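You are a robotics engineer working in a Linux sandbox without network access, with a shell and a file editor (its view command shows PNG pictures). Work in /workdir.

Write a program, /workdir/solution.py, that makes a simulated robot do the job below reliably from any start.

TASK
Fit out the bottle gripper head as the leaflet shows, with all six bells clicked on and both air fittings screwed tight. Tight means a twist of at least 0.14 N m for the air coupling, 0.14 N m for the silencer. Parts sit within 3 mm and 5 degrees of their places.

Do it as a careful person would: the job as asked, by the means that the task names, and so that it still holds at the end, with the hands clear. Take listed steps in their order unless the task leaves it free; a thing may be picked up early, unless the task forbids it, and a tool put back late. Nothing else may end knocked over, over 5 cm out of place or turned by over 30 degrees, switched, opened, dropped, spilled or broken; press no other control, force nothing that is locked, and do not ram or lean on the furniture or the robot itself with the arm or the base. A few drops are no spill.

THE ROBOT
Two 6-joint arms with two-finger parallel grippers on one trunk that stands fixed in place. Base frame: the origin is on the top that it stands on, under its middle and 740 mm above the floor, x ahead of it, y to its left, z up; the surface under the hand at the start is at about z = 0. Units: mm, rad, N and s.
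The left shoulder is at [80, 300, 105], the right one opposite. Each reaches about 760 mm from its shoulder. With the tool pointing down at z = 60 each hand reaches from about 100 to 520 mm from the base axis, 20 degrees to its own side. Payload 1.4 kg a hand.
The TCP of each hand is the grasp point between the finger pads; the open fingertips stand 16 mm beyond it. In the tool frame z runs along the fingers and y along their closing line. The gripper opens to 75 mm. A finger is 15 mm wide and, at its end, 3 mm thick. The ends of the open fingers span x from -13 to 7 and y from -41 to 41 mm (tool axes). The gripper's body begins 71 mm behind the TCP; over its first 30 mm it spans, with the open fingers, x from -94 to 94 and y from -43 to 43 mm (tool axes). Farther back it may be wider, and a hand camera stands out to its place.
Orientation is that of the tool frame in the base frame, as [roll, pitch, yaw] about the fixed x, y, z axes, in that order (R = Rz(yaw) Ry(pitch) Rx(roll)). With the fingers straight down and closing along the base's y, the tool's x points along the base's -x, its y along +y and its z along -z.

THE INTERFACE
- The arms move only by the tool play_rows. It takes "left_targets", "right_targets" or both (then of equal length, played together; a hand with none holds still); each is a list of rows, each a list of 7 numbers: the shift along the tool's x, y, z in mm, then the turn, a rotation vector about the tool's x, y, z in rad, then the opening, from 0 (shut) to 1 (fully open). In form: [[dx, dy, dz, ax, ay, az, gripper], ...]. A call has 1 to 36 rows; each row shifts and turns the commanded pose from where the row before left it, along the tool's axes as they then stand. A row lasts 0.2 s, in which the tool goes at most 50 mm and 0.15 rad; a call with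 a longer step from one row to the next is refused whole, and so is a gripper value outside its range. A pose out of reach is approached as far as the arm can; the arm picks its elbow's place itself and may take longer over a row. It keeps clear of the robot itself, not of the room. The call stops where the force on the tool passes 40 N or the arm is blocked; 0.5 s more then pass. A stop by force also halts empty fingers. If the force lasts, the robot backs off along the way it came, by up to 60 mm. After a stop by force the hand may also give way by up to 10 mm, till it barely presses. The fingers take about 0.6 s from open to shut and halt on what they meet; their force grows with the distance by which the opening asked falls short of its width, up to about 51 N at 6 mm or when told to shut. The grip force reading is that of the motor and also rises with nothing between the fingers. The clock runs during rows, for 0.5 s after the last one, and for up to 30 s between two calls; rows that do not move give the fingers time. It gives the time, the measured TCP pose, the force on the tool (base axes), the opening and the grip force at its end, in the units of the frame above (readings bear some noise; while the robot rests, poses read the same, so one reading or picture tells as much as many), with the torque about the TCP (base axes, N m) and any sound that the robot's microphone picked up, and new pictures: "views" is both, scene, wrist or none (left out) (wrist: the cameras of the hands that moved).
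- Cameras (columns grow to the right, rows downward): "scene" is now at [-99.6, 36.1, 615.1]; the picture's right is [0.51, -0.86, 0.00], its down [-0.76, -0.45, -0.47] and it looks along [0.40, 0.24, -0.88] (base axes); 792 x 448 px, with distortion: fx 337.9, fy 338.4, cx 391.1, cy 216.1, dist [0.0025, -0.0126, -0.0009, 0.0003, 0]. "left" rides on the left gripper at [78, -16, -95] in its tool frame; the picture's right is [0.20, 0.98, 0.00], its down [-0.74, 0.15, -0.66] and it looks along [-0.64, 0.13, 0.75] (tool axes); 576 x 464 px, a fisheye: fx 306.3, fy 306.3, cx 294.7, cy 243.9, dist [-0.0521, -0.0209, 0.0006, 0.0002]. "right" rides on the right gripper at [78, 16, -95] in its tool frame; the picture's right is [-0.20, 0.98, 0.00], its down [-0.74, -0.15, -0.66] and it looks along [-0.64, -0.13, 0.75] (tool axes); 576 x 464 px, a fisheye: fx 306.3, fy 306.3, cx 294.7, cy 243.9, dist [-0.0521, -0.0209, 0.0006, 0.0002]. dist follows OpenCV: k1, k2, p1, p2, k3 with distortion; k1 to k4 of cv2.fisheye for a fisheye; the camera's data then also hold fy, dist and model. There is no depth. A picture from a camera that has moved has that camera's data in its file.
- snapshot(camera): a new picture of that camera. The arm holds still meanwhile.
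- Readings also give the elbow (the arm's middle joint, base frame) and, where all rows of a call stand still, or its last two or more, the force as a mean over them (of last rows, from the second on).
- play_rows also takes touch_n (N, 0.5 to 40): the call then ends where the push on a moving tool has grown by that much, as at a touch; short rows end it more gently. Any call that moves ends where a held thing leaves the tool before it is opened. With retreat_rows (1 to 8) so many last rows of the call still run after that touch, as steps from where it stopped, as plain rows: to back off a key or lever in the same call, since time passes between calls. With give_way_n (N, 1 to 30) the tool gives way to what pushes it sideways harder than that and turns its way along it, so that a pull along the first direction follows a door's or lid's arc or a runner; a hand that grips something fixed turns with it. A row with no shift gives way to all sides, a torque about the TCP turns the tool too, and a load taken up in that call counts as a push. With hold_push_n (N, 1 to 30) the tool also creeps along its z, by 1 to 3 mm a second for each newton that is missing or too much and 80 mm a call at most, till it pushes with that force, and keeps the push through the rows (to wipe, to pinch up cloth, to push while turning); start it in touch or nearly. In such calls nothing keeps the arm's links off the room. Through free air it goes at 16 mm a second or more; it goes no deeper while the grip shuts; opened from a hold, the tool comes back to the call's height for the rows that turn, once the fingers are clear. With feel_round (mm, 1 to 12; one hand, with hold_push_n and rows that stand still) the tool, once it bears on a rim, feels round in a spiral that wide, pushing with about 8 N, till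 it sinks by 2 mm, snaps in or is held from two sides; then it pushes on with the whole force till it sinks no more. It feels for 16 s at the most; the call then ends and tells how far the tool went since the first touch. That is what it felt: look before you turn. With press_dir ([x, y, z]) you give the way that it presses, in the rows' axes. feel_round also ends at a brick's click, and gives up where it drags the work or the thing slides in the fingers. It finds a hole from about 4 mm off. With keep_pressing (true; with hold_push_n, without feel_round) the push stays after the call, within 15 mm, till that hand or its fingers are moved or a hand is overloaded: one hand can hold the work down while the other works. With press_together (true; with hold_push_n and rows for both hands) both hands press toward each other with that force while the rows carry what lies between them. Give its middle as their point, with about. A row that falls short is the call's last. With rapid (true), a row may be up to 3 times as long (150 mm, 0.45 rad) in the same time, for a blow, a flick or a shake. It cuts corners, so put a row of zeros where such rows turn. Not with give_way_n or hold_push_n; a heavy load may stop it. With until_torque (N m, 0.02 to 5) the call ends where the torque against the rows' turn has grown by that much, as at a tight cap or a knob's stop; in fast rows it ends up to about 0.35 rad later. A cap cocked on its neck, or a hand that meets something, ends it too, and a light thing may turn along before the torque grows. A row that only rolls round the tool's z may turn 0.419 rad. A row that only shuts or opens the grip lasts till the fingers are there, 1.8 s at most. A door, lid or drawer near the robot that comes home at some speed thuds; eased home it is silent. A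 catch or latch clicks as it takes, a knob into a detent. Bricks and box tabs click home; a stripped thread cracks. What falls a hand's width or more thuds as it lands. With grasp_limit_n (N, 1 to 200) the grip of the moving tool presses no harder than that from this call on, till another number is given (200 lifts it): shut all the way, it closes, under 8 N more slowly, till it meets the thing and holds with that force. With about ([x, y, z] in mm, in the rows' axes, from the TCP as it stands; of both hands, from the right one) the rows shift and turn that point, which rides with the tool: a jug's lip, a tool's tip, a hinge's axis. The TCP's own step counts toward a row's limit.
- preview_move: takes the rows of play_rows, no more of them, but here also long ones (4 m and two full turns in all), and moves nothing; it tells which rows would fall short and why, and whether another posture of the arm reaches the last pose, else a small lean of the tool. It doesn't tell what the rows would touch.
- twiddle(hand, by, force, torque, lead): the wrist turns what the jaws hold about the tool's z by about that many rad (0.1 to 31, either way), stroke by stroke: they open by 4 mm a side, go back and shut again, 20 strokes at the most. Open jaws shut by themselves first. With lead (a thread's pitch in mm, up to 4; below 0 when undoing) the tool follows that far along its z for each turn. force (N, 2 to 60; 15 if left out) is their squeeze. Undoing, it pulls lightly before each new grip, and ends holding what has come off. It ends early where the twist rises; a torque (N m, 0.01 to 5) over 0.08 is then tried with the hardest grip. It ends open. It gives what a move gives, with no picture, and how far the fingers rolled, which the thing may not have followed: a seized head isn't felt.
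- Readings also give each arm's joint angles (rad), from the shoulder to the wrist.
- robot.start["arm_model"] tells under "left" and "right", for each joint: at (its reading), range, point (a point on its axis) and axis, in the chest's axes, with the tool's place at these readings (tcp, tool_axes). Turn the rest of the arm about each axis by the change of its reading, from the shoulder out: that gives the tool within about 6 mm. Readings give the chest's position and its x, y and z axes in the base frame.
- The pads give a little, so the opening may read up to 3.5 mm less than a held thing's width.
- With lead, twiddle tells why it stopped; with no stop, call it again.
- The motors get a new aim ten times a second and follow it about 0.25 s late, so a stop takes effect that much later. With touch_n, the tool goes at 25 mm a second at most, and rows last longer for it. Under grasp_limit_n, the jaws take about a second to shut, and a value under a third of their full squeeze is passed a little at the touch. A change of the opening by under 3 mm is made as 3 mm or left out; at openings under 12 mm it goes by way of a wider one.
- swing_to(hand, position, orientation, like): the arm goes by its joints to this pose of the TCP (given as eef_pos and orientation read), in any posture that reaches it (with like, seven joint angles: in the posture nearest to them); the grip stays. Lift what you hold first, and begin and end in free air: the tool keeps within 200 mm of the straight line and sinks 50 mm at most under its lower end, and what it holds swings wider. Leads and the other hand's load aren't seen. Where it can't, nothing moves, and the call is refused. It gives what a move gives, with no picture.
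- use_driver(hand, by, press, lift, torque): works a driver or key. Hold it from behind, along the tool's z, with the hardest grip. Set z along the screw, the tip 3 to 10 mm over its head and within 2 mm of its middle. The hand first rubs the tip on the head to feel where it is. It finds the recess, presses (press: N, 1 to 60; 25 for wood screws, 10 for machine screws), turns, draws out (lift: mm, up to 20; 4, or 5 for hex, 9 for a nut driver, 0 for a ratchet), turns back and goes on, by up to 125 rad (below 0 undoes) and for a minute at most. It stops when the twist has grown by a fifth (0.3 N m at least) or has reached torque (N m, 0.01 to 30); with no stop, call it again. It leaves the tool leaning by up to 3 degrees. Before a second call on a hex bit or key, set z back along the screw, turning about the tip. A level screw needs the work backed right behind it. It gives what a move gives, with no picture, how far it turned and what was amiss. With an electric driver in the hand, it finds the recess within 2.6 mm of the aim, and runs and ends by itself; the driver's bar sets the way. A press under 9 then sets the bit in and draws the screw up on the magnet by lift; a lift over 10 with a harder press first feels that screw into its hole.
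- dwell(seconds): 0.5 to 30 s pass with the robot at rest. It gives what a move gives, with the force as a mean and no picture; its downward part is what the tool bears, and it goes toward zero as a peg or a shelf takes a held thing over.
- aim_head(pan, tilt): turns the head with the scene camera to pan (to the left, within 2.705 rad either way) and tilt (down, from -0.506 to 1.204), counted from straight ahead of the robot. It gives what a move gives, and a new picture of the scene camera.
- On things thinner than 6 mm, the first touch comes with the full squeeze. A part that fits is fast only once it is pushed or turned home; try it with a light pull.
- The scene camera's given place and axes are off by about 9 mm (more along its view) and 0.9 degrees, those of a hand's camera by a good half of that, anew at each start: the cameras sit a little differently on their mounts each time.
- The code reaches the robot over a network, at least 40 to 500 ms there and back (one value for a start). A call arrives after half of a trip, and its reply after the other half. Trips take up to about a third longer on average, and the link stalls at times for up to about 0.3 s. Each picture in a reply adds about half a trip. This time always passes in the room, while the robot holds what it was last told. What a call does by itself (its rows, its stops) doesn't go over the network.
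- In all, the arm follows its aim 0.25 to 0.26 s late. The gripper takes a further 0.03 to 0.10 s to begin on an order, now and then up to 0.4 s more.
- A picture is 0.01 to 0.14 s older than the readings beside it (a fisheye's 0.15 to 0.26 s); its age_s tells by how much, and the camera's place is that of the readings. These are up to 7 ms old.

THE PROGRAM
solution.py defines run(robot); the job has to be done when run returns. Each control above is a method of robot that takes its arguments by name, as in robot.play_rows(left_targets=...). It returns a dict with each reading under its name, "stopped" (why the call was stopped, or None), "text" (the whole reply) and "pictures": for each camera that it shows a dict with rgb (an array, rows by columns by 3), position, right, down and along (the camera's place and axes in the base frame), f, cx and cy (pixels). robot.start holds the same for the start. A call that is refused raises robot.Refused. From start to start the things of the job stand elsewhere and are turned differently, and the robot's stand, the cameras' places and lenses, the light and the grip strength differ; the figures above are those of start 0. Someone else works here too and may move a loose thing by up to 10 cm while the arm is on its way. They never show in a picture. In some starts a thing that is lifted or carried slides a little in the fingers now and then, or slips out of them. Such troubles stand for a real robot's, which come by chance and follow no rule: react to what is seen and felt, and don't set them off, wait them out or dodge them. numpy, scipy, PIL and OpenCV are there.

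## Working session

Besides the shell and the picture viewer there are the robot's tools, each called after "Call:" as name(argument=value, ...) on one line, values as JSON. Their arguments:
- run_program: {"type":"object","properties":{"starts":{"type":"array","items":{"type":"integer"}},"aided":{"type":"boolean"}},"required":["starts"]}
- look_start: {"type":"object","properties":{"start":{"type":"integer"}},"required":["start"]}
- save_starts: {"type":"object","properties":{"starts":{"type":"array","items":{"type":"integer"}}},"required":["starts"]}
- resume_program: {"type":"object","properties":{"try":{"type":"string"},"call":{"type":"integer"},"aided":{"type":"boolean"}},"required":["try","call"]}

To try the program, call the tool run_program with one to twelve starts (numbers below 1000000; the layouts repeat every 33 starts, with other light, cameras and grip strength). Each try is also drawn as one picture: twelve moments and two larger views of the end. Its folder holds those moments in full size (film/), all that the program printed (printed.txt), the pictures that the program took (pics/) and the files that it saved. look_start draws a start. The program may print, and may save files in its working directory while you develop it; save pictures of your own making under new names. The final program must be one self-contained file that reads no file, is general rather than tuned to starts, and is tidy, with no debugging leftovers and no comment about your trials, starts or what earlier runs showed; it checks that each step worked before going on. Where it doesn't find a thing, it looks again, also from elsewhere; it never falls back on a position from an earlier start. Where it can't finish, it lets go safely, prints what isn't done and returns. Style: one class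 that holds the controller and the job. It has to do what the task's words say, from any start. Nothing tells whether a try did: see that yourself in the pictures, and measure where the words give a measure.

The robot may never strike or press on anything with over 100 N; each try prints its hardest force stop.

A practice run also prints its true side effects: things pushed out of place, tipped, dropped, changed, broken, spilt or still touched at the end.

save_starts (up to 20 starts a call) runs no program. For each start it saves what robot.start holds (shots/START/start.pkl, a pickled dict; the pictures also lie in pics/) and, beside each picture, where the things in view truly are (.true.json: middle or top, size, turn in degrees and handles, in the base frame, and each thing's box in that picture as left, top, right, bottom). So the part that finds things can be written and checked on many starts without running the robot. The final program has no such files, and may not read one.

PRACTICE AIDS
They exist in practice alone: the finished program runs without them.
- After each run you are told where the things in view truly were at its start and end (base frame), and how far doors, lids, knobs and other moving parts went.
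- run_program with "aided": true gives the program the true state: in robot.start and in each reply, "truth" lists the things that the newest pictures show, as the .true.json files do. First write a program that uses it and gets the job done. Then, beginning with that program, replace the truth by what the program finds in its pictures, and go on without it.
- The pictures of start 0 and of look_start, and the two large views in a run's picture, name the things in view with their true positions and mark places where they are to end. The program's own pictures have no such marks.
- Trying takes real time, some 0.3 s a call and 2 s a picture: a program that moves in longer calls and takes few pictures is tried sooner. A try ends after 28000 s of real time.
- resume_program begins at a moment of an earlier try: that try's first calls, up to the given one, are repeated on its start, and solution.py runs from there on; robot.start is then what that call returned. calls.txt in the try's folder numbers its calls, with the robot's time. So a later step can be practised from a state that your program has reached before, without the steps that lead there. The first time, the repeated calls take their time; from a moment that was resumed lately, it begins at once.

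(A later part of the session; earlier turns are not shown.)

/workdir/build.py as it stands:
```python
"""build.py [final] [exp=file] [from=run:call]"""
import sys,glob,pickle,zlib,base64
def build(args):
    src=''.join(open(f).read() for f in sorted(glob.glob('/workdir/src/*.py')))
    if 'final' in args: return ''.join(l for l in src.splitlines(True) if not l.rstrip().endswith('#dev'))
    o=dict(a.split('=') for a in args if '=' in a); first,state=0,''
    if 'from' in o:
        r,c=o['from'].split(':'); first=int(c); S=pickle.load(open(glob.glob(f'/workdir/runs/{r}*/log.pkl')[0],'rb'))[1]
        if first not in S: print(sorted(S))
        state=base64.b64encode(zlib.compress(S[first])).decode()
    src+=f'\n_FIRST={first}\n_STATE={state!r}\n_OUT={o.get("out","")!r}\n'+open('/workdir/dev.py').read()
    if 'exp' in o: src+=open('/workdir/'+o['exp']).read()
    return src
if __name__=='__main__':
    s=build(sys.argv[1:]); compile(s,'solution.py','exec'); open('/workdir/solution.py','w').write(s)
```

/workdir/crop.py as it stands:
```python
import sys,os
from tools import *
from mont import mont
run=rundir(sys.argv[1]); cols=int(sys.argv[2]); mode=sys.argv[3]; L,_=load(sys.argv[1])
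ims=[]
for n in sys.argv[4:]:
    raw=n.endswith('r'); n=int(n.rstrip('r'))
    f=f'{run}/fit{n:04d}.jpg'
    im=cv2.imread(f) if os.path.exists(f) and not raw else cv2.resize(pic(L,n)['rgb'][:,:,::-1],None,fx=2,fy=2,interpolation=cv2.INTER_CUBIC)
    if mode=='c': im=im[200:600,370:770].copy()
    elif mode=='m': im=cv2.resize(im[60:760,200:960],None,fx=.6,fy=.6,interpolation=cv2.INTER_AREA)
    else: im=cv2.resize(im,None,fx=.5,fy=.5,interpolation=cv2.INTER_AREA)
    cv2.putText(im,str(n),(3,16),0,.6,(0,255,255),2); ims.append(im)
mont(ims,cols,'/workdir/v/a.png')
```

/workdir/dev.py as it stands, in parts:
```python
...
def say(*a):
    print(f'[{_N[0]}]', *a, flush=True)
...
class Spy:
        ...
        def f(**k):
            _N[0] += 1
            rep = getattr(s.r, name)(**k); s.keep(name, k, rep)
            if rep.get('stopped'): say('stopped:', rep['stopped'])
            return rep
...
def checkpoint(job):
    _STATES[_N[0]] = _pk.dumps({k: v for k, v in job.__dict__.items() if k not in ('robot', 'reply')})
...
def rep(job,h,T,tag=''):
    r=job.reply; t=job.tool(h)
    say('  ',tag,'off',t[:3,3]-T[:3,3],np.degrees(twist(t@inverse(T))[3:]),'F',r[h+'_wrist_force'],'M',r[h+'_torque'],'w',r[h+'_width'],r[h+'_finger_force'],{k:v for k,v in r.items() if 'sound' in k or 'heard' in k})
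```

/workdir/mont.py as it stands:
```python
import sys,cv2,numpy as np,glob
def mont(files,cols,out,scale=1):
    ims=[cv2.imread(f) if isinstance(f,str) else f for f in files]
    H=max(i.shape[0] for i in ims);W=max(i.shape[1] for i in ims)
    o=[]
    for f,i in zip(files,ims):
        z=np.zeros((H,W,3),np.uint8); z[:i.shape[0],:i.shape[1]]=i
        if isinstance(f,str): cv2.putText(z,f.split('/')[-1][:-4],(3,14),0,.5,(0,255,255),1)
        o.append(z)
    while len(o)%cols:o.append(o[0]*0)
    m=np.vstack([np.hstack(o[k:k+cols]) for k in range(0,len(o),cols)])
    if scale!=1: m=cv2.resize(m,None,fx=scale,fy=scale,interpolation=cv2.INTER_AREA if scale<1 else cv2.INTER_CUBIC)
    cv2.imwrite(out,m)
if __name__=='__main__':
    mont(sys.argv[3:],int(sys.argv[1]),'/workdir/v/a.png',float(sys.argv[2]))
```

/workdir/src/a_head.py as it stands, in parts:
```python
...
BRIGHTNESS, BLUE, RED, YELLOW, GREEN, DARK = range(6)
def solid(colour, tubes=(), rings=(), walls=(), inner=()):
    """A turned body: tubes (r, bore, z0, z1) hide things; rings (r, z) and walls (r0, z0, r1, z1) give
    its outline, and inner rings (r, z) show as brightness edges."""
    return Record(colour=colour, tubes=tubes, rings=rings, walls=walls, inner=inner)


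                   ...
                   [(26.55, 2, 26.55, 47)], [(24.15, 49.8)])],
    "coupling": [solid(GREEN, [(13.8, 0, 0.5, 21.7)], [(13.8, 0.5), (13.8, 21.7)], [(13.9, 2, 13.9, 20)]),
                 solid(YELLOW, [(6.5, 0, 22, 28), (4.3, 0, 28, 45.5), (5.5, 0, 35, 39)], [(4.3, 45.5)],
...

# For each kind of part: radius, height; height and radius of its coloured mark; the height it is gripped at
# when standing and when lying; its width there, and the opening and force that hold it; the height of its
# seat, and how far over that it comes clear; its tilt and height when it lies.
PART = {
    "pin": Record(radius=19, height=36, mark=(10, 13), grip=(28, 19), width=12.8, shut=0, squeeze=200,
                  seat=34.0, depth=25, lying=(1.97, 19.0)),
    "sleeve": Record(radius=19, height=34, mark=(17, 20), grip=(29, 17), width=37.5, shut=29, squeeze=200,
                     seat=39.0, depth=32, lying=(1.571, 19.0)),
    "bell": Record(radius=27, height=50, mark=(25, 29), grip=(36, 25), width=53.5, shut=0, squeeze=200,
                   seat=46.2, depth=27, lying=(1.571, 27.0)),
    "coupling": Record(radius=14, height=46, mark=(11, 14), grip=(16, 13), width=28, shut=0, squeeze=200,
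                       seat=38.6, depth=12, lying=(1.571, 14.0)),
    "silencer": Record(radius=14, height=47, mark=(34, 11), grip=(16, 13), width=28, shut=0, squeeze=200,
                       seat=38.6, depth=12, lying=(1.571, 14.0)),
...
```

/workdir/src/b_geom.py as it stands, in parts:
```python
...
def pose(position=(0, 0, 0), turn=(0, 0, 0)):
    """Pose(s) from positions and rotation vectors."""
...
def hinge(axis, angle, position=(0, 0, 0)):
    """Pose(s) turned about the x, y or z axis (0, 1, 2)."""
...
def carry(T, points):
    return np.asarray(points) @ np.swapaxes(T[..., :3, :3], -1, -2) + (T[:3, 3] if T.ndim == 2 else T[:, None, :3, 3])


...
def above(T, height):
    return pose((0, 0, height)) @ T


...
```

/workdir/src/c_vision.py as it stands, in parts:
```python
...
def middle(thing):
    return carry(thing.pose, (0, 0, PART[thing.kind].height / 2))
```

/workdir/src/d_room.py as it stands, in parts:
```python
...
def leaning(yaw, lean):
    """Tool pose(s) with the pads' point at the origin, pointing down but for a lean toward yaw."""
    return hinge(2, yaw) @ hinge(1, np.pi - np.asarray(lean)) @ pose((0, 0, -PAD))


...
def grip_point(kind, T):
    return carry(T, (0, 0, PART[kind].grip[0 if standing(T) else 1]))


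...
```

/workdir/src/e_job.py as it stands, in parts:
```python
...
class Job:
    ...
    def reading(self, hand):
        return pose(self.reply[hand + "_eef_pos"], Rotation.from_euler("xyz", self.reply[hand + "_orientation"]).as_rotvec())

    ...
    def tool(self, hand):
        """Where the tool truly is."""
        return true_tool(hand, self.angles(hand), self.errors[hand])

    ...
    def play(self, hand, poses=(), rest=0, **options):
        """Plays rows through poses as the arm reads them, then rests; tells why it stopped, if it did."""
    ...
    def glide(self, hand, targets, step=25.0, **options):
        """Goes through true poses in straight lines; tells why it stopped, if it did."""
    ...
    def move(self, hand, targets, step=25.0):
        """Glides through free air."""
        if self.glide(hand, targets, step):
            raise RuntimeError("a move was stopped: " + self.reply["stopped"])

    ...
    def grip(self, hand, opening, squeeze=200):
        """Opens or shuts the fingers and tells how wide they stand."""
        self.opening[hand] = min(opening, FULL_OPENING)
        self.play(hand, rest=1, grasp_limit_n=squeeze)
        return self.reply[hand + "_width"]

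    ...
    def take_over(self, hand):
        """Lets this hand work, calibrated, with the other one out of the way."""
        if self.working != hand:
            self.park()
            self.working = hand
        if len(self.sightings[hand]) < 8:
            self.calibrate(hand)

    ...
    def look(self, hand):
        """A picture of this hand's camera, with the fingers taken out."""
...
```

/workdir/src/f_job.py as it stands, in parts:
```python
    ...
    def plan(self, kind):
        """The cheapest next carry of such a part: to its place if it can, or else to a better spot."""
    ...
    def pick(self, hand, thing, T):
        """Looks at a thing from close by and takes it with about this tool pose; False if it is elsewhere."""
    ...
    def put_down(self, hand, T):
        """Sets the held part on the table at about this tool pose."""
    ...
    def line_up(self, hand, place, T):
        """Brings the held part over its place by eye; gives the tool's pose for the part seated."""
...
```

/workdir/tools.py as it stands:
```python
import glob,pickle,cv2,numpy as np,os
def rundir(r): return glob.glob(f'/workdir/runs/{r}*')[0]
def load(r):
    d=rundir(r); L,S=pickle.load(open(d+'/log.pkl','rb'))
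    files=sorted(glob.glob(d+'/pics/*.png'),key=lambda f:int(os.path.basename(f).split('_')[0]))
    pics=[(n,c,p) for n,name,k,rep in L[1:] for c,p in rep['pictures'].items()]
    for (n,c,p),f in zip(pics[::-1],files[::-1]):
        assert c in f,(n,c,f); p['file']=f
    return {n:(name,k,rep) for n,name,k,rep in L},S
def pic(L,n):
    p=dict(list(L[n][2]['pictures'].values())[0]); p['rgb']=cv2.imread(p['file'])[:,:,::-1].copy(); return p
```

View /workdir/start0/pics/000_scene.png

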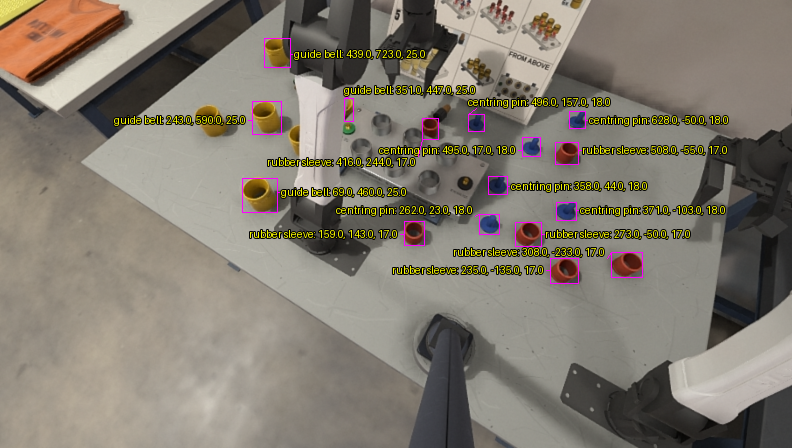

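```bash
cd /workdir; cut -c1-220 runs/010_start5/printed.txt | tail -50; python3 crop.py 010 4 m 36 44 52 60 68 76 80r
```

```text
[32] coupling left 58.43087726654149 [423.74 265.33  11.94] None lean 9.740282517224015 [448.65 275.    21.69] 9.740282517224015
[36]   pick coupling (0.85, array([421.88, 266.34,   9.56]), array([-1.87,  1.02, -2.38]))
[39]   grip 26.0 54.2 [-0.55 -0.56  0.46  0.   -0.   -0.  ]
[44]   held 0.27 45 [-0.63  0.39 -0.62  0.01  0.01  0.05]
[44]   held 0.64 44 [ 0.42  0.2  -3.07 -0.05  3.74 -0.29]
[46] stopped: stopped in row 3 (left hand): the force on the tool changed by as much as was asked; the commanded pose now lies on the row's line, as far along as the tool got
[46]    down off [-0.5  -0.69 -1.72] [-0.1  -0.04 -0.24] F [-0.5, 0.5, 1.8] M [0.01, 0.01, 0.03] w 26.0 53.7 {}
[48] coupling left 9.441465952344187 [460.91 274.48  12.02] None lean 38.961130068896004 [375.   370.35  21.52] 35.52338329811105
[52]   pick coupling (0.98, array([460.89, 276.09,  11.63]), array([-0.02,  1.6 , -0.39]))
[55]   grip 25.6 53.4 [ 0.52  0.44  1.28 -0.   -0.    0.  ]
[60]   held 0.28 46 [-0.57  0.36 -0.3   0.03  0.12  0.03]
[60]   held 0.8 46 [-2.08  0.73  2.22 -0.02  4.78 -0.06]
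[62]    down off [-0.83  0.48 -1.95] [ 0.01  0.22 -0.35] F [-0.3, -0.4, 1.1] M [-0.02, 0.02, -0.01] w 25.6 54.0 {}
[64] coupling left -6.492128352351324 [374.83 372.29  -0.  ] [  0. 146.   0.] lean 9.740282517224015 [301.3  193.11  62.48] 9.740282517224015
[68]   pick coupling (0.67, array([376.84, 367.76,  -2.43]), array([ 2.01, -4.53, -2.43]))
[71]   grip 25.9 53.7 [-0.22 -0.12  0.03  0.   -0.01 -0.  ]
[76]   plate [-0.04 -0.31  0.14]
[76]   held 0.48 50 [-0.02  0.12 -0.15  0.3  -0.09 -0.  ]
[76]   held 0.68 47 [ 0.18 -0.05 -1.51  0.07 -3.15 -0.  ]
[76]   miss [-2.18 -2.1   0.63  0.4   2.55  0.02]
[77]    over off [-0.1   1.23 19.35] [ 0.36 -0.25  0.62] F [-1.7, 0.3, -0.4] M [0.07, -0.03, 0.01] w 25.9 54.2 {}
[78]    over off [ 0.59 -0.16 16.7 ] [-0.21  0.12 -0.02] F [0.0, -0.1, -0.3] M [0.05, 0.01, 0.04] w 25.9 54.0 {}
[79] stopped: stopped in row 4 (left hand): the force on the tool changed by as much as was asked; the commanded pose now lies on the row's line, as far along as the tool got
[79]    touch off [-0.26 -0.72 10.8 ] [-0.3   0.18 -0.19] F [-0.9, 0.4, -0.3] M [-0.02, 0.01, -0.04] w 25.9 53.7 {}
[79] time: 175.0
left_eef_pos: [306.0, 195.6, 72.9]
left_orientation: [3.138, -0.089, -2.11]
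left_wrist_force: [-0.9, 0.4, -0.3]
left_torque: [-0.02, 0.01, -0.04]
left_width: 25.9
left_finger_force: 53.7
left_joint angles: [0.194, 0.073, 0.0, 1.977, 1.124, 1.487, 1.223]
left_elbow: [98.0, 291.9, 368.0]
r
[80] cpu 5 wall 91 sim 176
```

View /workdir/v/a.png

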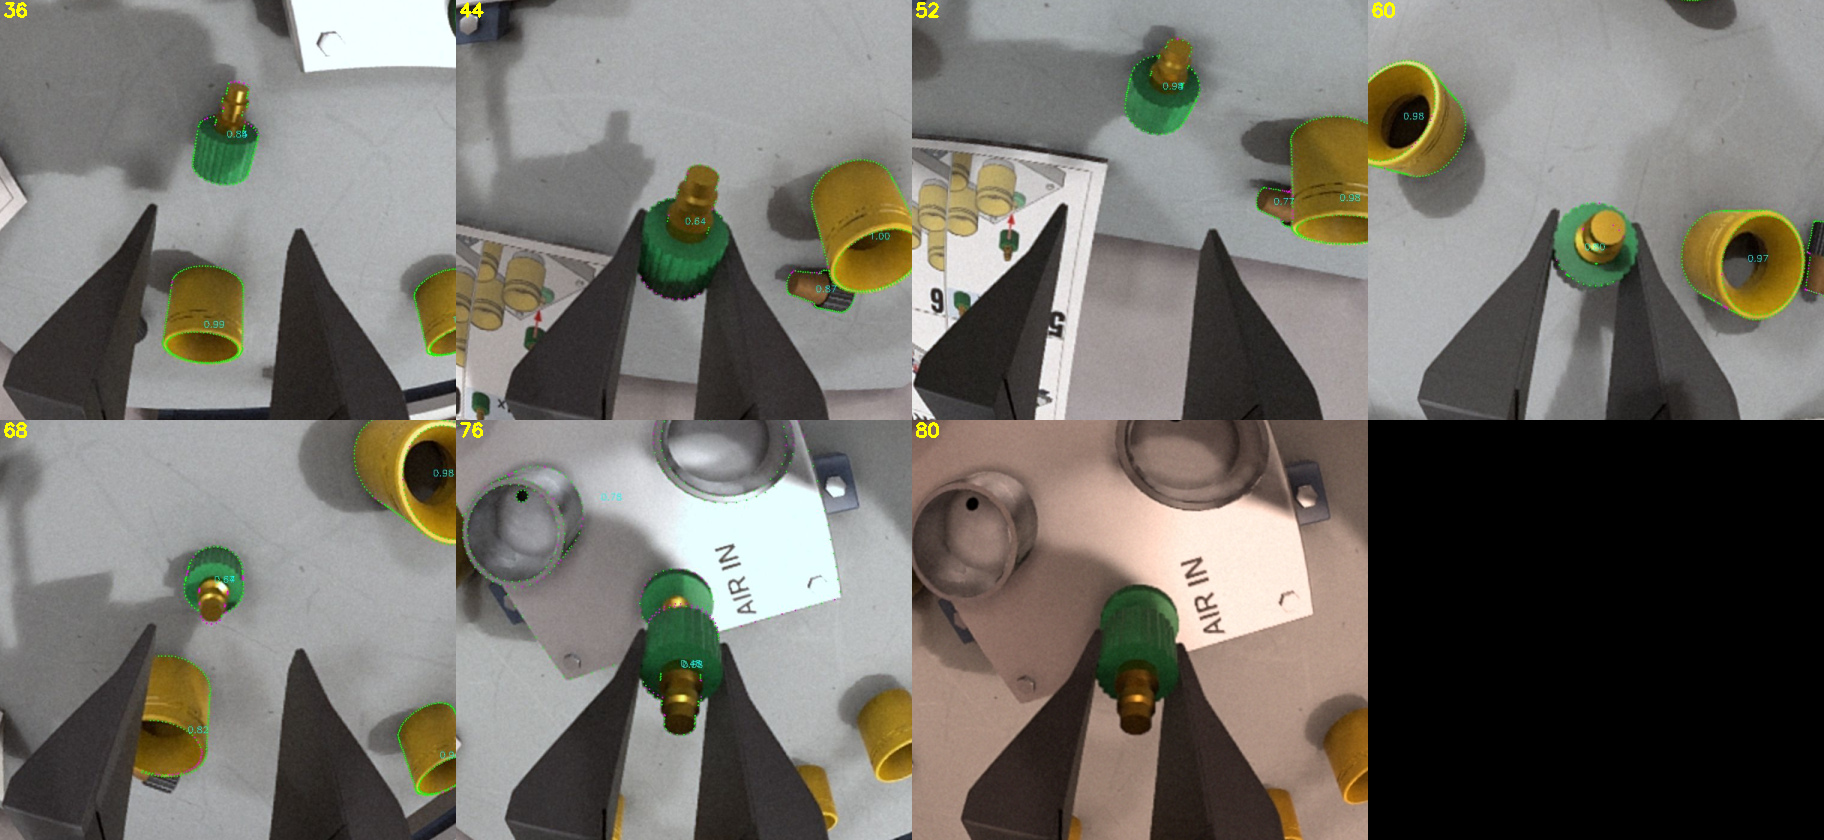

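```bash
cd /workdir; cut -c1-200 runs/009_start5/printed.txt | head -120
```

```text
[32] pin right -10.940438161294443 [454.25 -16.    -0.81] [-41.26  82.52   0.  ] lean 20.053522829578817
[35]   pick pin (np.float64(0.97), array([453.02, -13.97,   1.42]), array([-1.22,  2.03,  2.23]))
[38]   grip 12.9 27.0 [ 0.65 -0.4   2.6  -0.   -0.   -0.  ]
[42]   plate [-0.84  0.34  0.62]
[42]   held 0.73 60 [ 0.44  0.3   0.21 -0.01 -0.11  0.  ]
[42]   held 0.95 63 [ 1.22  0.24 -0.61 -0.01 -3.97  0.07]
[42]   miss [-1.71  1.67  0.32 -0.21  3.4   0.08]
[44]   plate [-1.17  0.54 -0.1 ]
[44]   held 0.94 63 [ 0.    0.01  0.18 -0.1  -0.03  0.03]
[44]   held 0.95 63 [-0.1  -0.01  0.46  0.03 -0.5  -0.09]
[44]   miss [ 3.48  0.3   3.05 -0.03  1.04  0.01]
[48]    over off [ 0.1   1.17 29.66] [ 0.35 -0.12  0.  ] F [-0.4, -1.3, -0.9] M [0.01, 0.0, -0.04] w 12.7 27.1 {}
[49]    21 off [-0.67 -0.84 20.94] [-0.23 -0.06  0.03] F [1.5, 3.0, -0.5] M [0.01, 0.01, 0.0] w 12.7 27.6 {}
[50]    13 off [-0.86 -0.21 13.23] [-0.38  0.04  0.14] F [0.9, 0.8, 0.9] M [-0.03, 0.0, 0.0] w 12.7 26.6 {}
[51]    8 off [ 0.6  -0.89  6.72] [-0.27  0.1  -0.06] F [0.5, 2.9, 0.4] M [0.02, 0.0, 0.02] w 12.7 26.6 {}
[52]    3 off [ 0.05 -0.63  2.75] [0.14 0.09 0.01] F [1.9, 2.5, -0.1] M [-0.01, -0.06, -0.02] w 12.7 27.0 {}
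[53]    0 off [-0.43 -0.03  2.57] [ 0.11 -0.16  0.18] F [0.1, -1.6, -1.4] M [-0.02, 0.02, -0.01] w 12.7 27.4 {}
[54]    open off [-0.04  1.48  2.59] [ 0.5  -0.09  0.15] F [-0.6, 0.3, -0.2] M [-0.02, 0.02, -0.02] w 22.8 0.1 {}
[56] seated (np.float64(0.17204301075268819), array([ 0.14,  0.38,  0.53, -0.27,  0.51, -0.  ]))
[56] []
[56] pin right -10.732572982270074 [ 438.1  -309.3    -0.26] [41.26 82.52  0.  ] lean 20.053522829578817
[60]   pick pin (np.float64(0.98), array([ 439.49, -310.79,    1.1 ]), array([ 1.38, -1.49,  1.35]))
[65]   grip 12.7 27.3 [ 0.05 -0.48 -0.32  0.   -0.   -0.  ]
[69]   plate [0.36 0.04 0.39]
[69]   held 0.87 61 [-0.45 -0.26 -0.6   0.01  0.06 -0.  ]
[69]   held 0.9 63 [ 1.43  0.09 -1.01  0.23 -3.14 -0.77]
[69]   miss [-3.51  0.09 -0.86  0.08 -0.32 -0.03]
[73]    over off [ 0.87  1.77 30.6 ] [ 0.72 -0.59  0.07] F [-2.9, -3.2, -1.9] M [0.02, -0.01, -0.01] w 12.7 27.2 {}
[74]    21 off [-0.09 -0.23 19.07] [-0.4   0.41  0.02] F [2.4, 3.5, 0.2] M [0.01, -0.01, 0.0] w 12.7 27.3 {}
[75]    13 off [-0.31 -0.37 13.56] [-0.17  0.13 -0.02] F [2.0, 3.5, 0.2] M [-0.03, 0.0, 0.01] w 12.7 27.8 {}
[76]    8 off [-0.74 -0.4   8.23] [-0.04  0.04  0.1 ] F [2.3, 3.6, 0.3] M [0.0, 0.01, 0.01] w 12.7 27.4 {}
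[77]    3 off [-0.2   0.37  4.82] [0.01 0.01 0.1 ] F [0.6, -0.2, 0.6] M [-0.01, 0.02, 0.0] w 12.7 27.0 {}
[78]    0 off [-0.25 -0.36  0.52] [ 0.06 -0.03 -0.01] F [1.6, 2.2, 4.4] M [-0.1, 0.02, 0.0] w 12.7 27.1 {}
[79]    open off [-0.7  -0.99 -2.68] [ 0.06 -0.03 -0.01] F [1.9, 2.4, 1.0] M [-0.04, -0.01, 0.02] w 22.8 0.1 {}
[81] seated (np.float64(0.18478260869565216), array([-0.28,  0.5 ,  0.26, -0.17,  0.44,  0.  ]))
[81] []
[81] sleeve right -10.934528124706375 [ 322.89 -441.93   -0.29] [-41.26  82.52   0.  ] lean 20.053522829578817
[85]   pick sleeve (np.float64(0.89), array([ 323.18, -443.24,    1.14]), array([ 0.29, -1.32,  1.42]))
[87]   grip 23.1 7.0 [ 0.21 -0.64  1.13  0.   -0.    0.01]
[91]   plate [ 1.5  -0.65  0.48]
[91]   held 0.16 68 [-0.65 -0.05 -0.48 -0.02 -0.02  0.01]
[91]   held 0.16 64 [-4.06  0.16  3.49 -0.01 -3.35  0.08]
[91]   miss [-2.11 -0.88 -0.22 -0.2  -0.17  0.07]
[95]    over off [-0.37  0.87 34.69] [0.04 0.16 0.19] F [-1.1, -0.1, -0.1] M [0.01, 0.0, 0.01] w 23.1 7.5 {}
[96]    28 off [-1.43 -2.69 25.19] [-0.61  0.41  0.01] F [1.7, 2.3, 0.6] M [-0.01, 0.0, 0.0] w 23.1 7.1 {}
[97]    20 off [ 0.99  0.39 21.82] [ 0.08  0.   -0.07] F [1.3, 2.5, 0.4] M [-0.05, -0.02, -0.02] w 23.1 7.7 {}
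[98]    8 off [-0.79  0.14  8.56] [-0.28 -0.02  0.02] F [-1.6, -2.9, -0.2] M [0.05, -0.09, 0.03] w 36.1 22.7 {}
[99]    3 off [ 0.49 -0.4   1.41] [ 0.11  0.04 -0.17] F [0.2, 1.9, 0.6] M [-0.05, 0.05, 0.01] w 37.4 6.9 {}
[100]    0 off [-0.48  0.01  0.99] [ 0.2  -0.02  0.  ] F [1.1, 2.9, 3.5] M [-0.06, 0.01, -0.02] w 37.4 6.6 {}
[101]    open off [-0.87  0.41  0.8 ] [ 0.14 -0.11  0.02] F [-0.3, 0.1, -1.1] M [-0.03, 0.01, 0.02] w 47.5 0.0 {}
[103] seated (np.float64(0.6017699115044248), array([ 0.62,  0.3 ,  1.33,  0.38, -0.2 , -0.  ]))
[103] []
[103] sleeve right -10.138373933002727 [ 461.37 -392.45    1.36] [41.26 82.52  0.  ] lean 29.79380534680281
[107]   pick sleeve (np.float64(0.91), array([ 461.67, -394.66,    1.65]), array([ 0.3 , -2.2 ,  0.29]))
[110]   grip 22.4 8.7 [-0.38  0.53  1.5  -0.   -0.    0.  ]
[114]   plate [ 1.18 -0.39  0.68]
[114]   held 0.17 70 [ 0.01 -0.    0.18  0.    0.07 -0.  ]
[114]   held 0.15 72 [-0.16 -0.02  0.31 -0.05  0.72  0.27]
[114]   miss [-6.65 -0.74 -0.62 -0.49 -0.07  0.27]
[116]   plate [ 1.09 -0.56 -0.53]
[116]   held 0.13 70 [ 0.05 -0.01  0.08  0.    0.03 -0.  ]
[116]   held 0.22 69 [-0.65  0.08  1.03 -0.03  0.9   0.12]
[116]   miss [ 3.26 -0.65  3.48 -0.02  1.06  0.02]
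[117]    over off [-0.06  0.14 34.74] [-0.35  0.19 -0.02] F [-2.1, -2.0, -1.4] M [-0.02, -0.03, -0.02] w 22.4 8.1 {}
[118]    28 off [-0.17 -2.43 26.17] [-0.46  0.32 -0.14] F [1.6, 3.6, -0.1] M [-0.05, 0.01, 0.02] w 22.4 9.1 {}
[119]    20 off [ 0.11 -0.25 20.49] [ 0.02 -0.02 -0.05] F [1.5, 2.0, 0.4] M [-0.04, 0.04, -0.01] w 22.4 8.8 {}
[120]    8 off [-1.32 -0.82  8.57] [0.1  0.05 0.12] F [-1.3, 0.7, 0.4] M [-0.03, -0.01, -0.02] w 35.1 22.2 {}
[121]    3 off [-0.58 -0.65  4.38] [-0.08  0.26  0.  ] F [-1.8, -1.5, -0.7] M [-0.04, 0.0, -0.01] w 36.7 6.8 {}
[122]    0 off [-0.35 -0.76  1.79] [-0.16  0.35 -0.  ] F [-1.0, 0.4, 5.9] M [-0.11, -0.02, -0.04] w 36.7 6.7 {}
[123]    open off [-1.33  0.95  1.89] [0.37 0.12 0.14] F [-2.0, 1.4, 5.1] M [-0.08, -0.01, -0.03] w 47.5 0.1 {}
[125] seated (np.float64(0.5803571428571429), array([ 0.72,  0.47,  1.77,  0.75, -0.89,  0.  ]))
[125] []
[125] bell right -10.641115979220547 [ 92.39 110.13   1.24] [-41.26  82.52   0.  ] lean 20.053522829578817
[129]   pick bell (np.float64(0.99), array([ 90.73, 109.27,   0.97]), array([-1.66, -0.85, -0.26]))
[133]   grip 52.3 53.9 [-0.62  0.49  0.96  0.   -0.   -0.  ]
[137]   plate [-0.87  0.03  0.76]
[137]   held 0.71 156 [-0.66  0.22 -0.43  0.08 -0.16 -0.03]
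[137]   held 0.71 156 [-0.62  0.22 -0.59  0.08 -0.28 -0.2 ]
[137]   miss [-3.8  -0.34  1.35  0.1  -0.67 -0.03]
[138]    over off [ 0.21 -0.35 41.8 ] [-0.   -0.13 -0.16] F [-1.1, -1.4, -2.0] M [0.03, 0.02, -0.04] w 52.3 53.7 {}
[139]    35 off [ 0.1   0.82 35.18] [-0.1  -0.06 -0.16] F [1.0, 1.1, 0.2] M [-0.01, 0.0, 0.0] w 52.3 54.3 {}
[140]    27 off [-0.37  0.06 26.68] [-0.1  -0.07 -0.16] F [1.5, 3.3, 0.0] M [-0.01, 0.01, -0.02] w 52.3 53.6 {}
[141]    8 off [ 0.31 -1.13 12.74] [ 0.41 -0.21 -0.15] F [0.8, 1.0, 9.5] M [-0.19, 0.08, -0.03] w 52.3 53.9 {}
[142]    3 off [ 0.66 -1.24  9.73] [ 0.55 -0.3   0.02] F [-1.6, -2.4, 15.7] M [-0.3, -0.11, 0.0] w 52.3 53.8 {'heard': 'snap'}
[143]    0 off [-0.49 -1.05  7.45] [ 0.18 -0.12  0.23] F [-3.8, -6.7, 26.8] M [0.02, -0.17, 0.06] w 52.3 54.1 {}
[144]    push off [-0.65 -0.96  5.05] [ 0.13 -0.09  0.23] F [-2.3, -5.2, 25.5] M [-0.28, -0.17, 0.11] w 52.3 53.9 {}
[145]    push off [-0.81 -2.18  2.58] [-0.16  0.11  0.28] F [-2.7, -6.3, 26.4] M [-0.22, -0.17, 0.06] w 52.3 53.9 {}
[146]    push off [-0.69 -2.49  0.97] [ 0.03 -0.02  0.28] F [-3.9, -5.2, 28.7] M [-0.29, -0.25, 0.06] w 52.3 53.8 {}
[147]    push off [-0.78 -2.59  0.59] [-0.02 -0.11  0.24] F [-3.3, -6.4, 31.9] M [-0.18, -0.21, 0.08] w 52.3 53.9 {}
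[147] time: 254.2
left_eef_pos: [-72.9, 585.1, 287.8]
left_orientation: [-3.142, 0.553, -1.133]
left_wrist_force: [1.5, 0.7, -0.1]
left_torque: [0.01, 0.02, 0.03]
left_width: 75.0
left_finger_force: 0.1
left_joint angles: [-2.007, 0.002, 0.0, 1.19, 1.396, 1.573, 0.002]
left_elbow: [51.0, 317.9, 369.1]
right_eef_pos: [255.5, 129.5, 83.6]
right_orientation: [3.061, 0.358, -2.168]
right_wrist_force: [-3.3, -6.4, 31.9]
right_torque: [-0.18, -0.21, 0.08]
right_width: 52.3
right_finger_force: 53.9
right_joint angles: [1.121, 0.625, 0.0, 1.169, 0.983, 1.541, 0.136]
right_elbow: [136.0, -142.8, 318.8]
right joints allow a turn about the tool's z of: [1.92, -2.269]
chest position: [0.1, 0.1, 104.9]
chest axes: [[1.0, 0.0, 0.0003], [0.0, 1.0, 0.0001], [-0.0003, -0.0001, 1.0]]
head pan, tilt: [-0.435, 1.101]
[148]    back off [-0.52 -1.17  3.05] [ 0.14 -0.15  0.38] F [-4.0, -7.9, 25.0] M [0.17, -0.16, 0.06] w 52.3 54.2 {}
[149]    open off [  1.05   0.86 -10.82] [-0.46  0.18  0.35] F [-0.4, -0.1, 1.0] M [-0.05, -0.03, 0.0] w 63.2 0.1 {}
[151] seated (np.float64(0.9009433962264151), array([-0.31, -0.3 , 12.68,  0.03, -0.04,  0.  ]))
[151] []
[151] bell right -9.81127477816126 [419.92 114.46   1.97] [41.26 82.52  0.  ] lean 29.79380534680281
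[155]   pick bell (np.float64(0.89), array([419.43, 114.35,   1.27]), array([-0.49, -0.11, -0.7 ]))
[160]   grip 52.4 54.1 [ 1.91 -0.07  0.22  0.    0.    0.  ]
[164]   plate [-0.91  0.81  0.36]
[164]   held 0.89 159 [ 0.84  0.17  0.45  0.09 -0.14 -0.05]
[164]   held 0.9 159 [ 0.89  0.19  0.33  0.02 -0.27 -0.2 ]
```

```bash
cd /workdir; python3 - <<'E'
import re
s=open('src/a_head.py').read()
a=s.index('    "coupling": [solid(GREEN'); b=s.index('}\n\n\n# For each kind')
s=s[:a]+'''    "coupling": [solid(GREEN, [(13.4, 0, 0.3, 22)], [(13.4, 0.3), (13.4, 22)], [(13.4, 2, 13.4, 20)]),
                 solid(YELLOW, [(6.8, 0, 22, 28.7), (4.8, 0, 28.7, 35), (5.5, 0, 35, 38), (4.3, 0, 38, 43.5)],
                       [(6.8, 22), (6.8, 28.7), (5.5, 35), (5.5, 38), (4.3, 43.5)],
                       [(6.8, 23, 6.8, 27.7), (4.8, 29.7, 4.8, 34), (5.5, 35.5, 5.5, 37.5), (4.3, 39, 4.3, 42.5)])],
    "silencer": [solid(DARK, [(13.4, 0, 0.3, 22)], [(13.4, 0.3), (13.4, 22)], [(13.4, 2, 13.4, 20)]),
                 solid(RED, [(11, 0, 22, 23), (9.5, 0, 23, 34), (8.1, 0, 34, 46)], [(8.1, 46)], [(11, 24, 8.3, 45)])],
'''+s[b:]
s=s.replace('height=46, mark=(11, 14), grip=(16, 13), width=28','height=44, mark=(11, 14), grip=(16, 13), width=26.5').replace('height=47, mark=(34, 11), grip=(16, 13), width=28','height=46, mark=(34, 11), grip=(16, 13), width=26.5').replace('lying=(1.571, 14.0)','lying=(1.571, 13.6)')
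open('src/a_head.py','w').write(s)
E
cat > x5.py <<'E'
def experiment(job):
    job.things=[t for t in job.things if not(t.kind=='coupling' and t.pose[0,3]<350)]
    job.table=cv2.convexHull(np.float32([middle(t)[:2] for t in job.things]+[(60,300),(60,-300)]))
    kind='coupling'
    for n in range(5):
        checkpoint(job)
        p=job.plan(kind); h=p.hand; f=PART[kind]; say(kind,h,p.cost,p.thing.pose[:3,3],p.place,'lean',np.degrees(np.arccos(-p.grip[2,2])),p.goal[:3,3],np.degrees(np.arccos(-p.goal[2,2])))
        job.take_over(h)
        if p.place is not None:
            p.grip=pose(grip_point(kind,p.thing.pose))@leaning(np.arctan2(p.grip[1,1],p.grip[0,1])-np.pi/2,0.); p.goal=pose(carry(job.plate,p.place+[0,0,f.seat+f.grip[0]]))@leaning(1.0,0.)
        if not job.pick(h,p.thing,p.grip): continue
        if p.place is None: job.put_down(h,p.goal); continue
        T=job.line_up(h,p.place,p.goal)
        job.glide(h,[above(T,0)],4,touch_n=5); rep(job,h,T,'touch')
        break
    axis=(T@job.held.pose)[:3,3]
    def turned(A,a): return hinge(2,a,axis)@pose(-axis)@A
    job.play(h,[above(job.reading(h),-3)]); rep(job,h,T,'press')
    A=T.copy(); A[2,3]=job.tool(h)[2,3]
    job.grip(h,0,15)
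    for n in range(22):
        for k in range(1,3):
            s=job.glide(h,[above(turned(A,-.8*k+a),-1.) for a in (.4,0)],until_torque=.2); rep(job,h,turned(T,-.8*k),f'{n} {k}')
            if s: break
        if s: say(job.reply['text'][:600])
        z=job.tool(h)[2,3]
        job.grip(h,36); rep(job,h,turned(T,-.8*k),'open')
        A[2,3]=z
        job.glide(h,[turned(A,a) for a in (-1.2,-.8,-.4,0)[4-2*k:]]); job.glide(h,[A])
        if n in (0,3,7,12) or s: job.look(h)
        if s: break
        job.grip(h,0,15); rep(job,h,T,'regrip')
        A[2,3]=job.tool(h)[2,3]
    job.T=T; job.A=A; checkpoint(job)
    for force in (15,20,25):
        job.grip(h,0,force); rep(job,h,T,f'grip {force}')
        for k in range(1,9):
            job.glide(h,[turned(A,-.1*k)]); rep(job,h,turned(T,-.1*k),k)
        job.grip(h,36); job.glide(h,[turned(A,-.4),A]); job.look(h)
    job.move(h,[above(A,50)])
E
python3 build.py exp=x5.py from=008:32
```

```text
(no output)
```

Call:
resume_program(try="runs/008_start5", call=32)

```text
start 5: the program ran to its end; ended at 370 s after 161 calls; force stops 0; side effects: none; picture: runs/012_start5/film.png
truly, at the start (base frame, mm): centring pin middle [217.0, -167.0, 18.0], turned -124.0 degrees; rubber sleeve middle [171.0, 92.0, 17.0], turned -107.0 degrees; centring pin middle [457.0, -11.0, 18.0], turned 122.0 degrees; rubber sleeve middle [330.0, -441.0, 17.0], turned 121.0 degrees; centring pin middle [342.0, -328.0, 18.0], turned -24.0 degrees; rubber sleeve middle [654.0, -252.0, 17.0], turned -176.0 degrees; centring pin middle [354.0, -222.0, 18.0], turned -21.0 degrees; rubber sleeve middle [248.0, -249.0, 17.0], turned 153.0 degrees; centring pin middle [445.0, -307.0, 18.0], turned -124.0 degrees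; rubber sleeve middle [478.0, -163.0, 17.0], turned -95.0 degrees; centring pin middle [364.0, -128.0, 18.0], turned -150.0 degrees; rubber sleeve middle [468.0, -389.0, 17.0], turned 96.0 degrees; guide bell middle [463.0, 381.0, 25.0], turned -48.0 degrees; guide bell middle [95.0, 112.0, 25.0], turned 81.0 degrees; guide bell middle [274.0, 424.0, 25.0], turned -103.0 degrees; guide bell middle [424.0, 118.0, 25.0], turned 129.0 degrees
truly, at the end (base frame, mm): centring pin middle [217.0, -167.0, 18.0], turned -124.0 degrees; rubber sleeve middle [171.0, 92.0, 17.0], turned -107.0 degrees; centring pin middle [457.0, -11.0, 18.0], turned 122.0 degrees; rubber sleeve middle [330.0, -441.0, 17.0], turned 121.0 degrees; centring pin middle [342.0, -328.0, 18.0], turned -24.0 degrees; rubber sleeve middle [654.0, -252.0, 17.0], turned -176.0 degrees; centring pin middle [354.0, -222.0, 18.0], turned -21.0 degrees; rubber sleeve middle [248.0, -249.0, 17.0], turned 153.0 degrees; centring pin middle [445.0, -307.0, 18.0], turned -124.0 degrees; rubber sleeve middle [478.0, -163.0, 17.0], turned -95.0 degrees; centring pin middle [364.0, -128.0, 18.0], turned -150.0 degrees; rubber sleeve middle [468.0, -389.0, 17.0], turned 96.0 degrees; guide bell middle [463.0, 381.0, 25.0], turned -48.0 degrees; guide bell middle [95.0, 112.0, 25.0], turned 81.0 degrees; guide bell middle [274.0, 424.0, 25.0], turned -103.0 degrees; guide bell middle [424.0, 118.0, 25.0], turned 129.0 degrees
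.19] w 26.7 15.0 {}
[162]    5 off [-0.54 -0.26 -2.79] [ 0.2   0.29 -0.44] F [-3.4, 0.2, 0.2] M [-0.12, -0.05, 0.1] w 26.5 14.3 {}
[163]    6 off [-0.12 -0.24 -3.24] [-0.06 -0.22 -0.2 ] F [0.2, 0.9, 5.7] M [0.01, 0.02, 0.03] w 26.3 12.8 {}
[164]    7 off [ 0.7  -0.14 -3.  ] [-0.04 -0.19  0.31] F [2.2, 0.3, 1.3] M [-0.04, 0.03, 0.23] w 25.9 10.8 {}
[165]    8 off [ 0.82 -0.13 -3.16] [-0.21 -0.13  0.72] F [-1.8, -0.4, -0.2] M [0.07, 0.02, 0.17] w 26.3 12.9 {}
[169]    grip 20 off [-0.15  0.37 -3.35] [ 0.12  0.36 -0.69] F [-1.8, -0.1, 0.3] M [-0.01, -0.11, 0.0] w 26.3 16.5 {}
[170]    1 off [ 0.31  0.73 -3.05] [-0.06  0.04  0.81] F [0.1, -1.0, -3.1] M [0.03, 0.08, 0.0] w 26.1 16.0 {}
[171]    2 off [ 0.7   0.58 -3.13] [ 0.04 -0.12  1.05] F [-0.3, -0.2, -2.3] M [-0.04, -0.03, 0.24] w 25.7 15.6 {}
[172]    3 off [ 0.43  0.14 -3.19] [ 0.49 -0.24  0.31] F [-2.5, 0.9, -2.9] M [-0.06, -0.1, 0.32] w 25.9 16.6 {}
[173]    4 off [ 0.33 -0.02 -2.69] [ 0.33 -0.06  0.13] F [-1.0, 0.9, -4.9] M [0.04, 0.04, 0.22] w 26.3 18.6 {}
[174]    5 off [-0.27 -0.36 -2.51] [-0.42 -0.12 -0.26] F [-1.4, 0.3, -1.7] M [0.07, -0.01, 0.24] w 26.4 19.8 {}
[175]    6 off [-0.12 -0.44 -2.75] [-0.04  0.04 -0.49] F [-1.3, 2.1, -0.2] M [-0.07, -0.06, 0.09] w 26.3 18.6 {}
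[176]    7 off [ 0.1  -0.12 -2.72] [-0.23  0.25 -0.32] F [-0.1, 0.1, -1.0] M [0.02, -0.03, 0.06] w 26.0 17.6 {}
[177]    8 off [-0.77 -0.52 -2.66] [-0.07 -0.21  0.54] F [0.7, 1.4, 1.7] M [-0.04, 0.03, 0.25] w 25.7 16.5 {}
[181]    grip 25 off [-0.66 -0.01 -3.98] [-0.41 -0.07 -0.56] F [2.5, -0.1, 1.3] M [0.07, 0.19, -0.01] w 26.3 21.6 {}
[182]    1 off [-0.38 -0.37 -3.56] [0.2  0.48 0.92] F [2.0, -0.3, -0.3] M [0.05, 0.04, 0.1] w 26.3 20.8 {}
[183]    2 off [-0.08  0.1  -3.43] [ 0.11 -0.21 -0.15] F [-1.9, 0.4, -4.0] M [-0.07, 0.07, 0.08] w 25.6 25.2 {}
[184]    3 off [ 0.39  0.43 -3.33] [0.22 0.45 1.67] F [-2.5, 0.2, -5.2] M [-0.04, -0.07, 0.44] w 25.7 25.0 {}
[185]    4 off [ 0.62  0.39 -2.91] [-0.14 -0.18 -0.03] F [-1.1, -0.9, -3.2] M [0.1, 0.03, 0.35] w 26.1 27.5 {}
[186]    5 off [ 0.57  0.42 -2.54] [ 0.35 -0.21 -0.55] F [-1.6, 0.0, -5.3] M [-0.04, 0.0, 0.3] w 26.3 27.6 {}
[187]    6 off [ 0.17  0.15 -2.24] [-0.06 -0.22 -0.2 ] F [-2.1, 0.5, -3.9] M [0.05, 0.04, 0.17] w 26.1 27.4 {}
[188]    7 off [ 0.41  0.58 -2.2 ] [-0.31 -0.19 -0.83] F [-1.8, 0.2, -1.2] M [0.11, 0.01, 0.14] w 25.7 25.6 {}
[189]    8 off [-0.47 -0.53 -2.26] [0.24 0.14 1.06] F [-1.3, 2.4, 0.7] M [-0.31, -0.03, 0.3] w 25.7 25.0 {}
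[193] cpu 7 wall 330 sim 370
```

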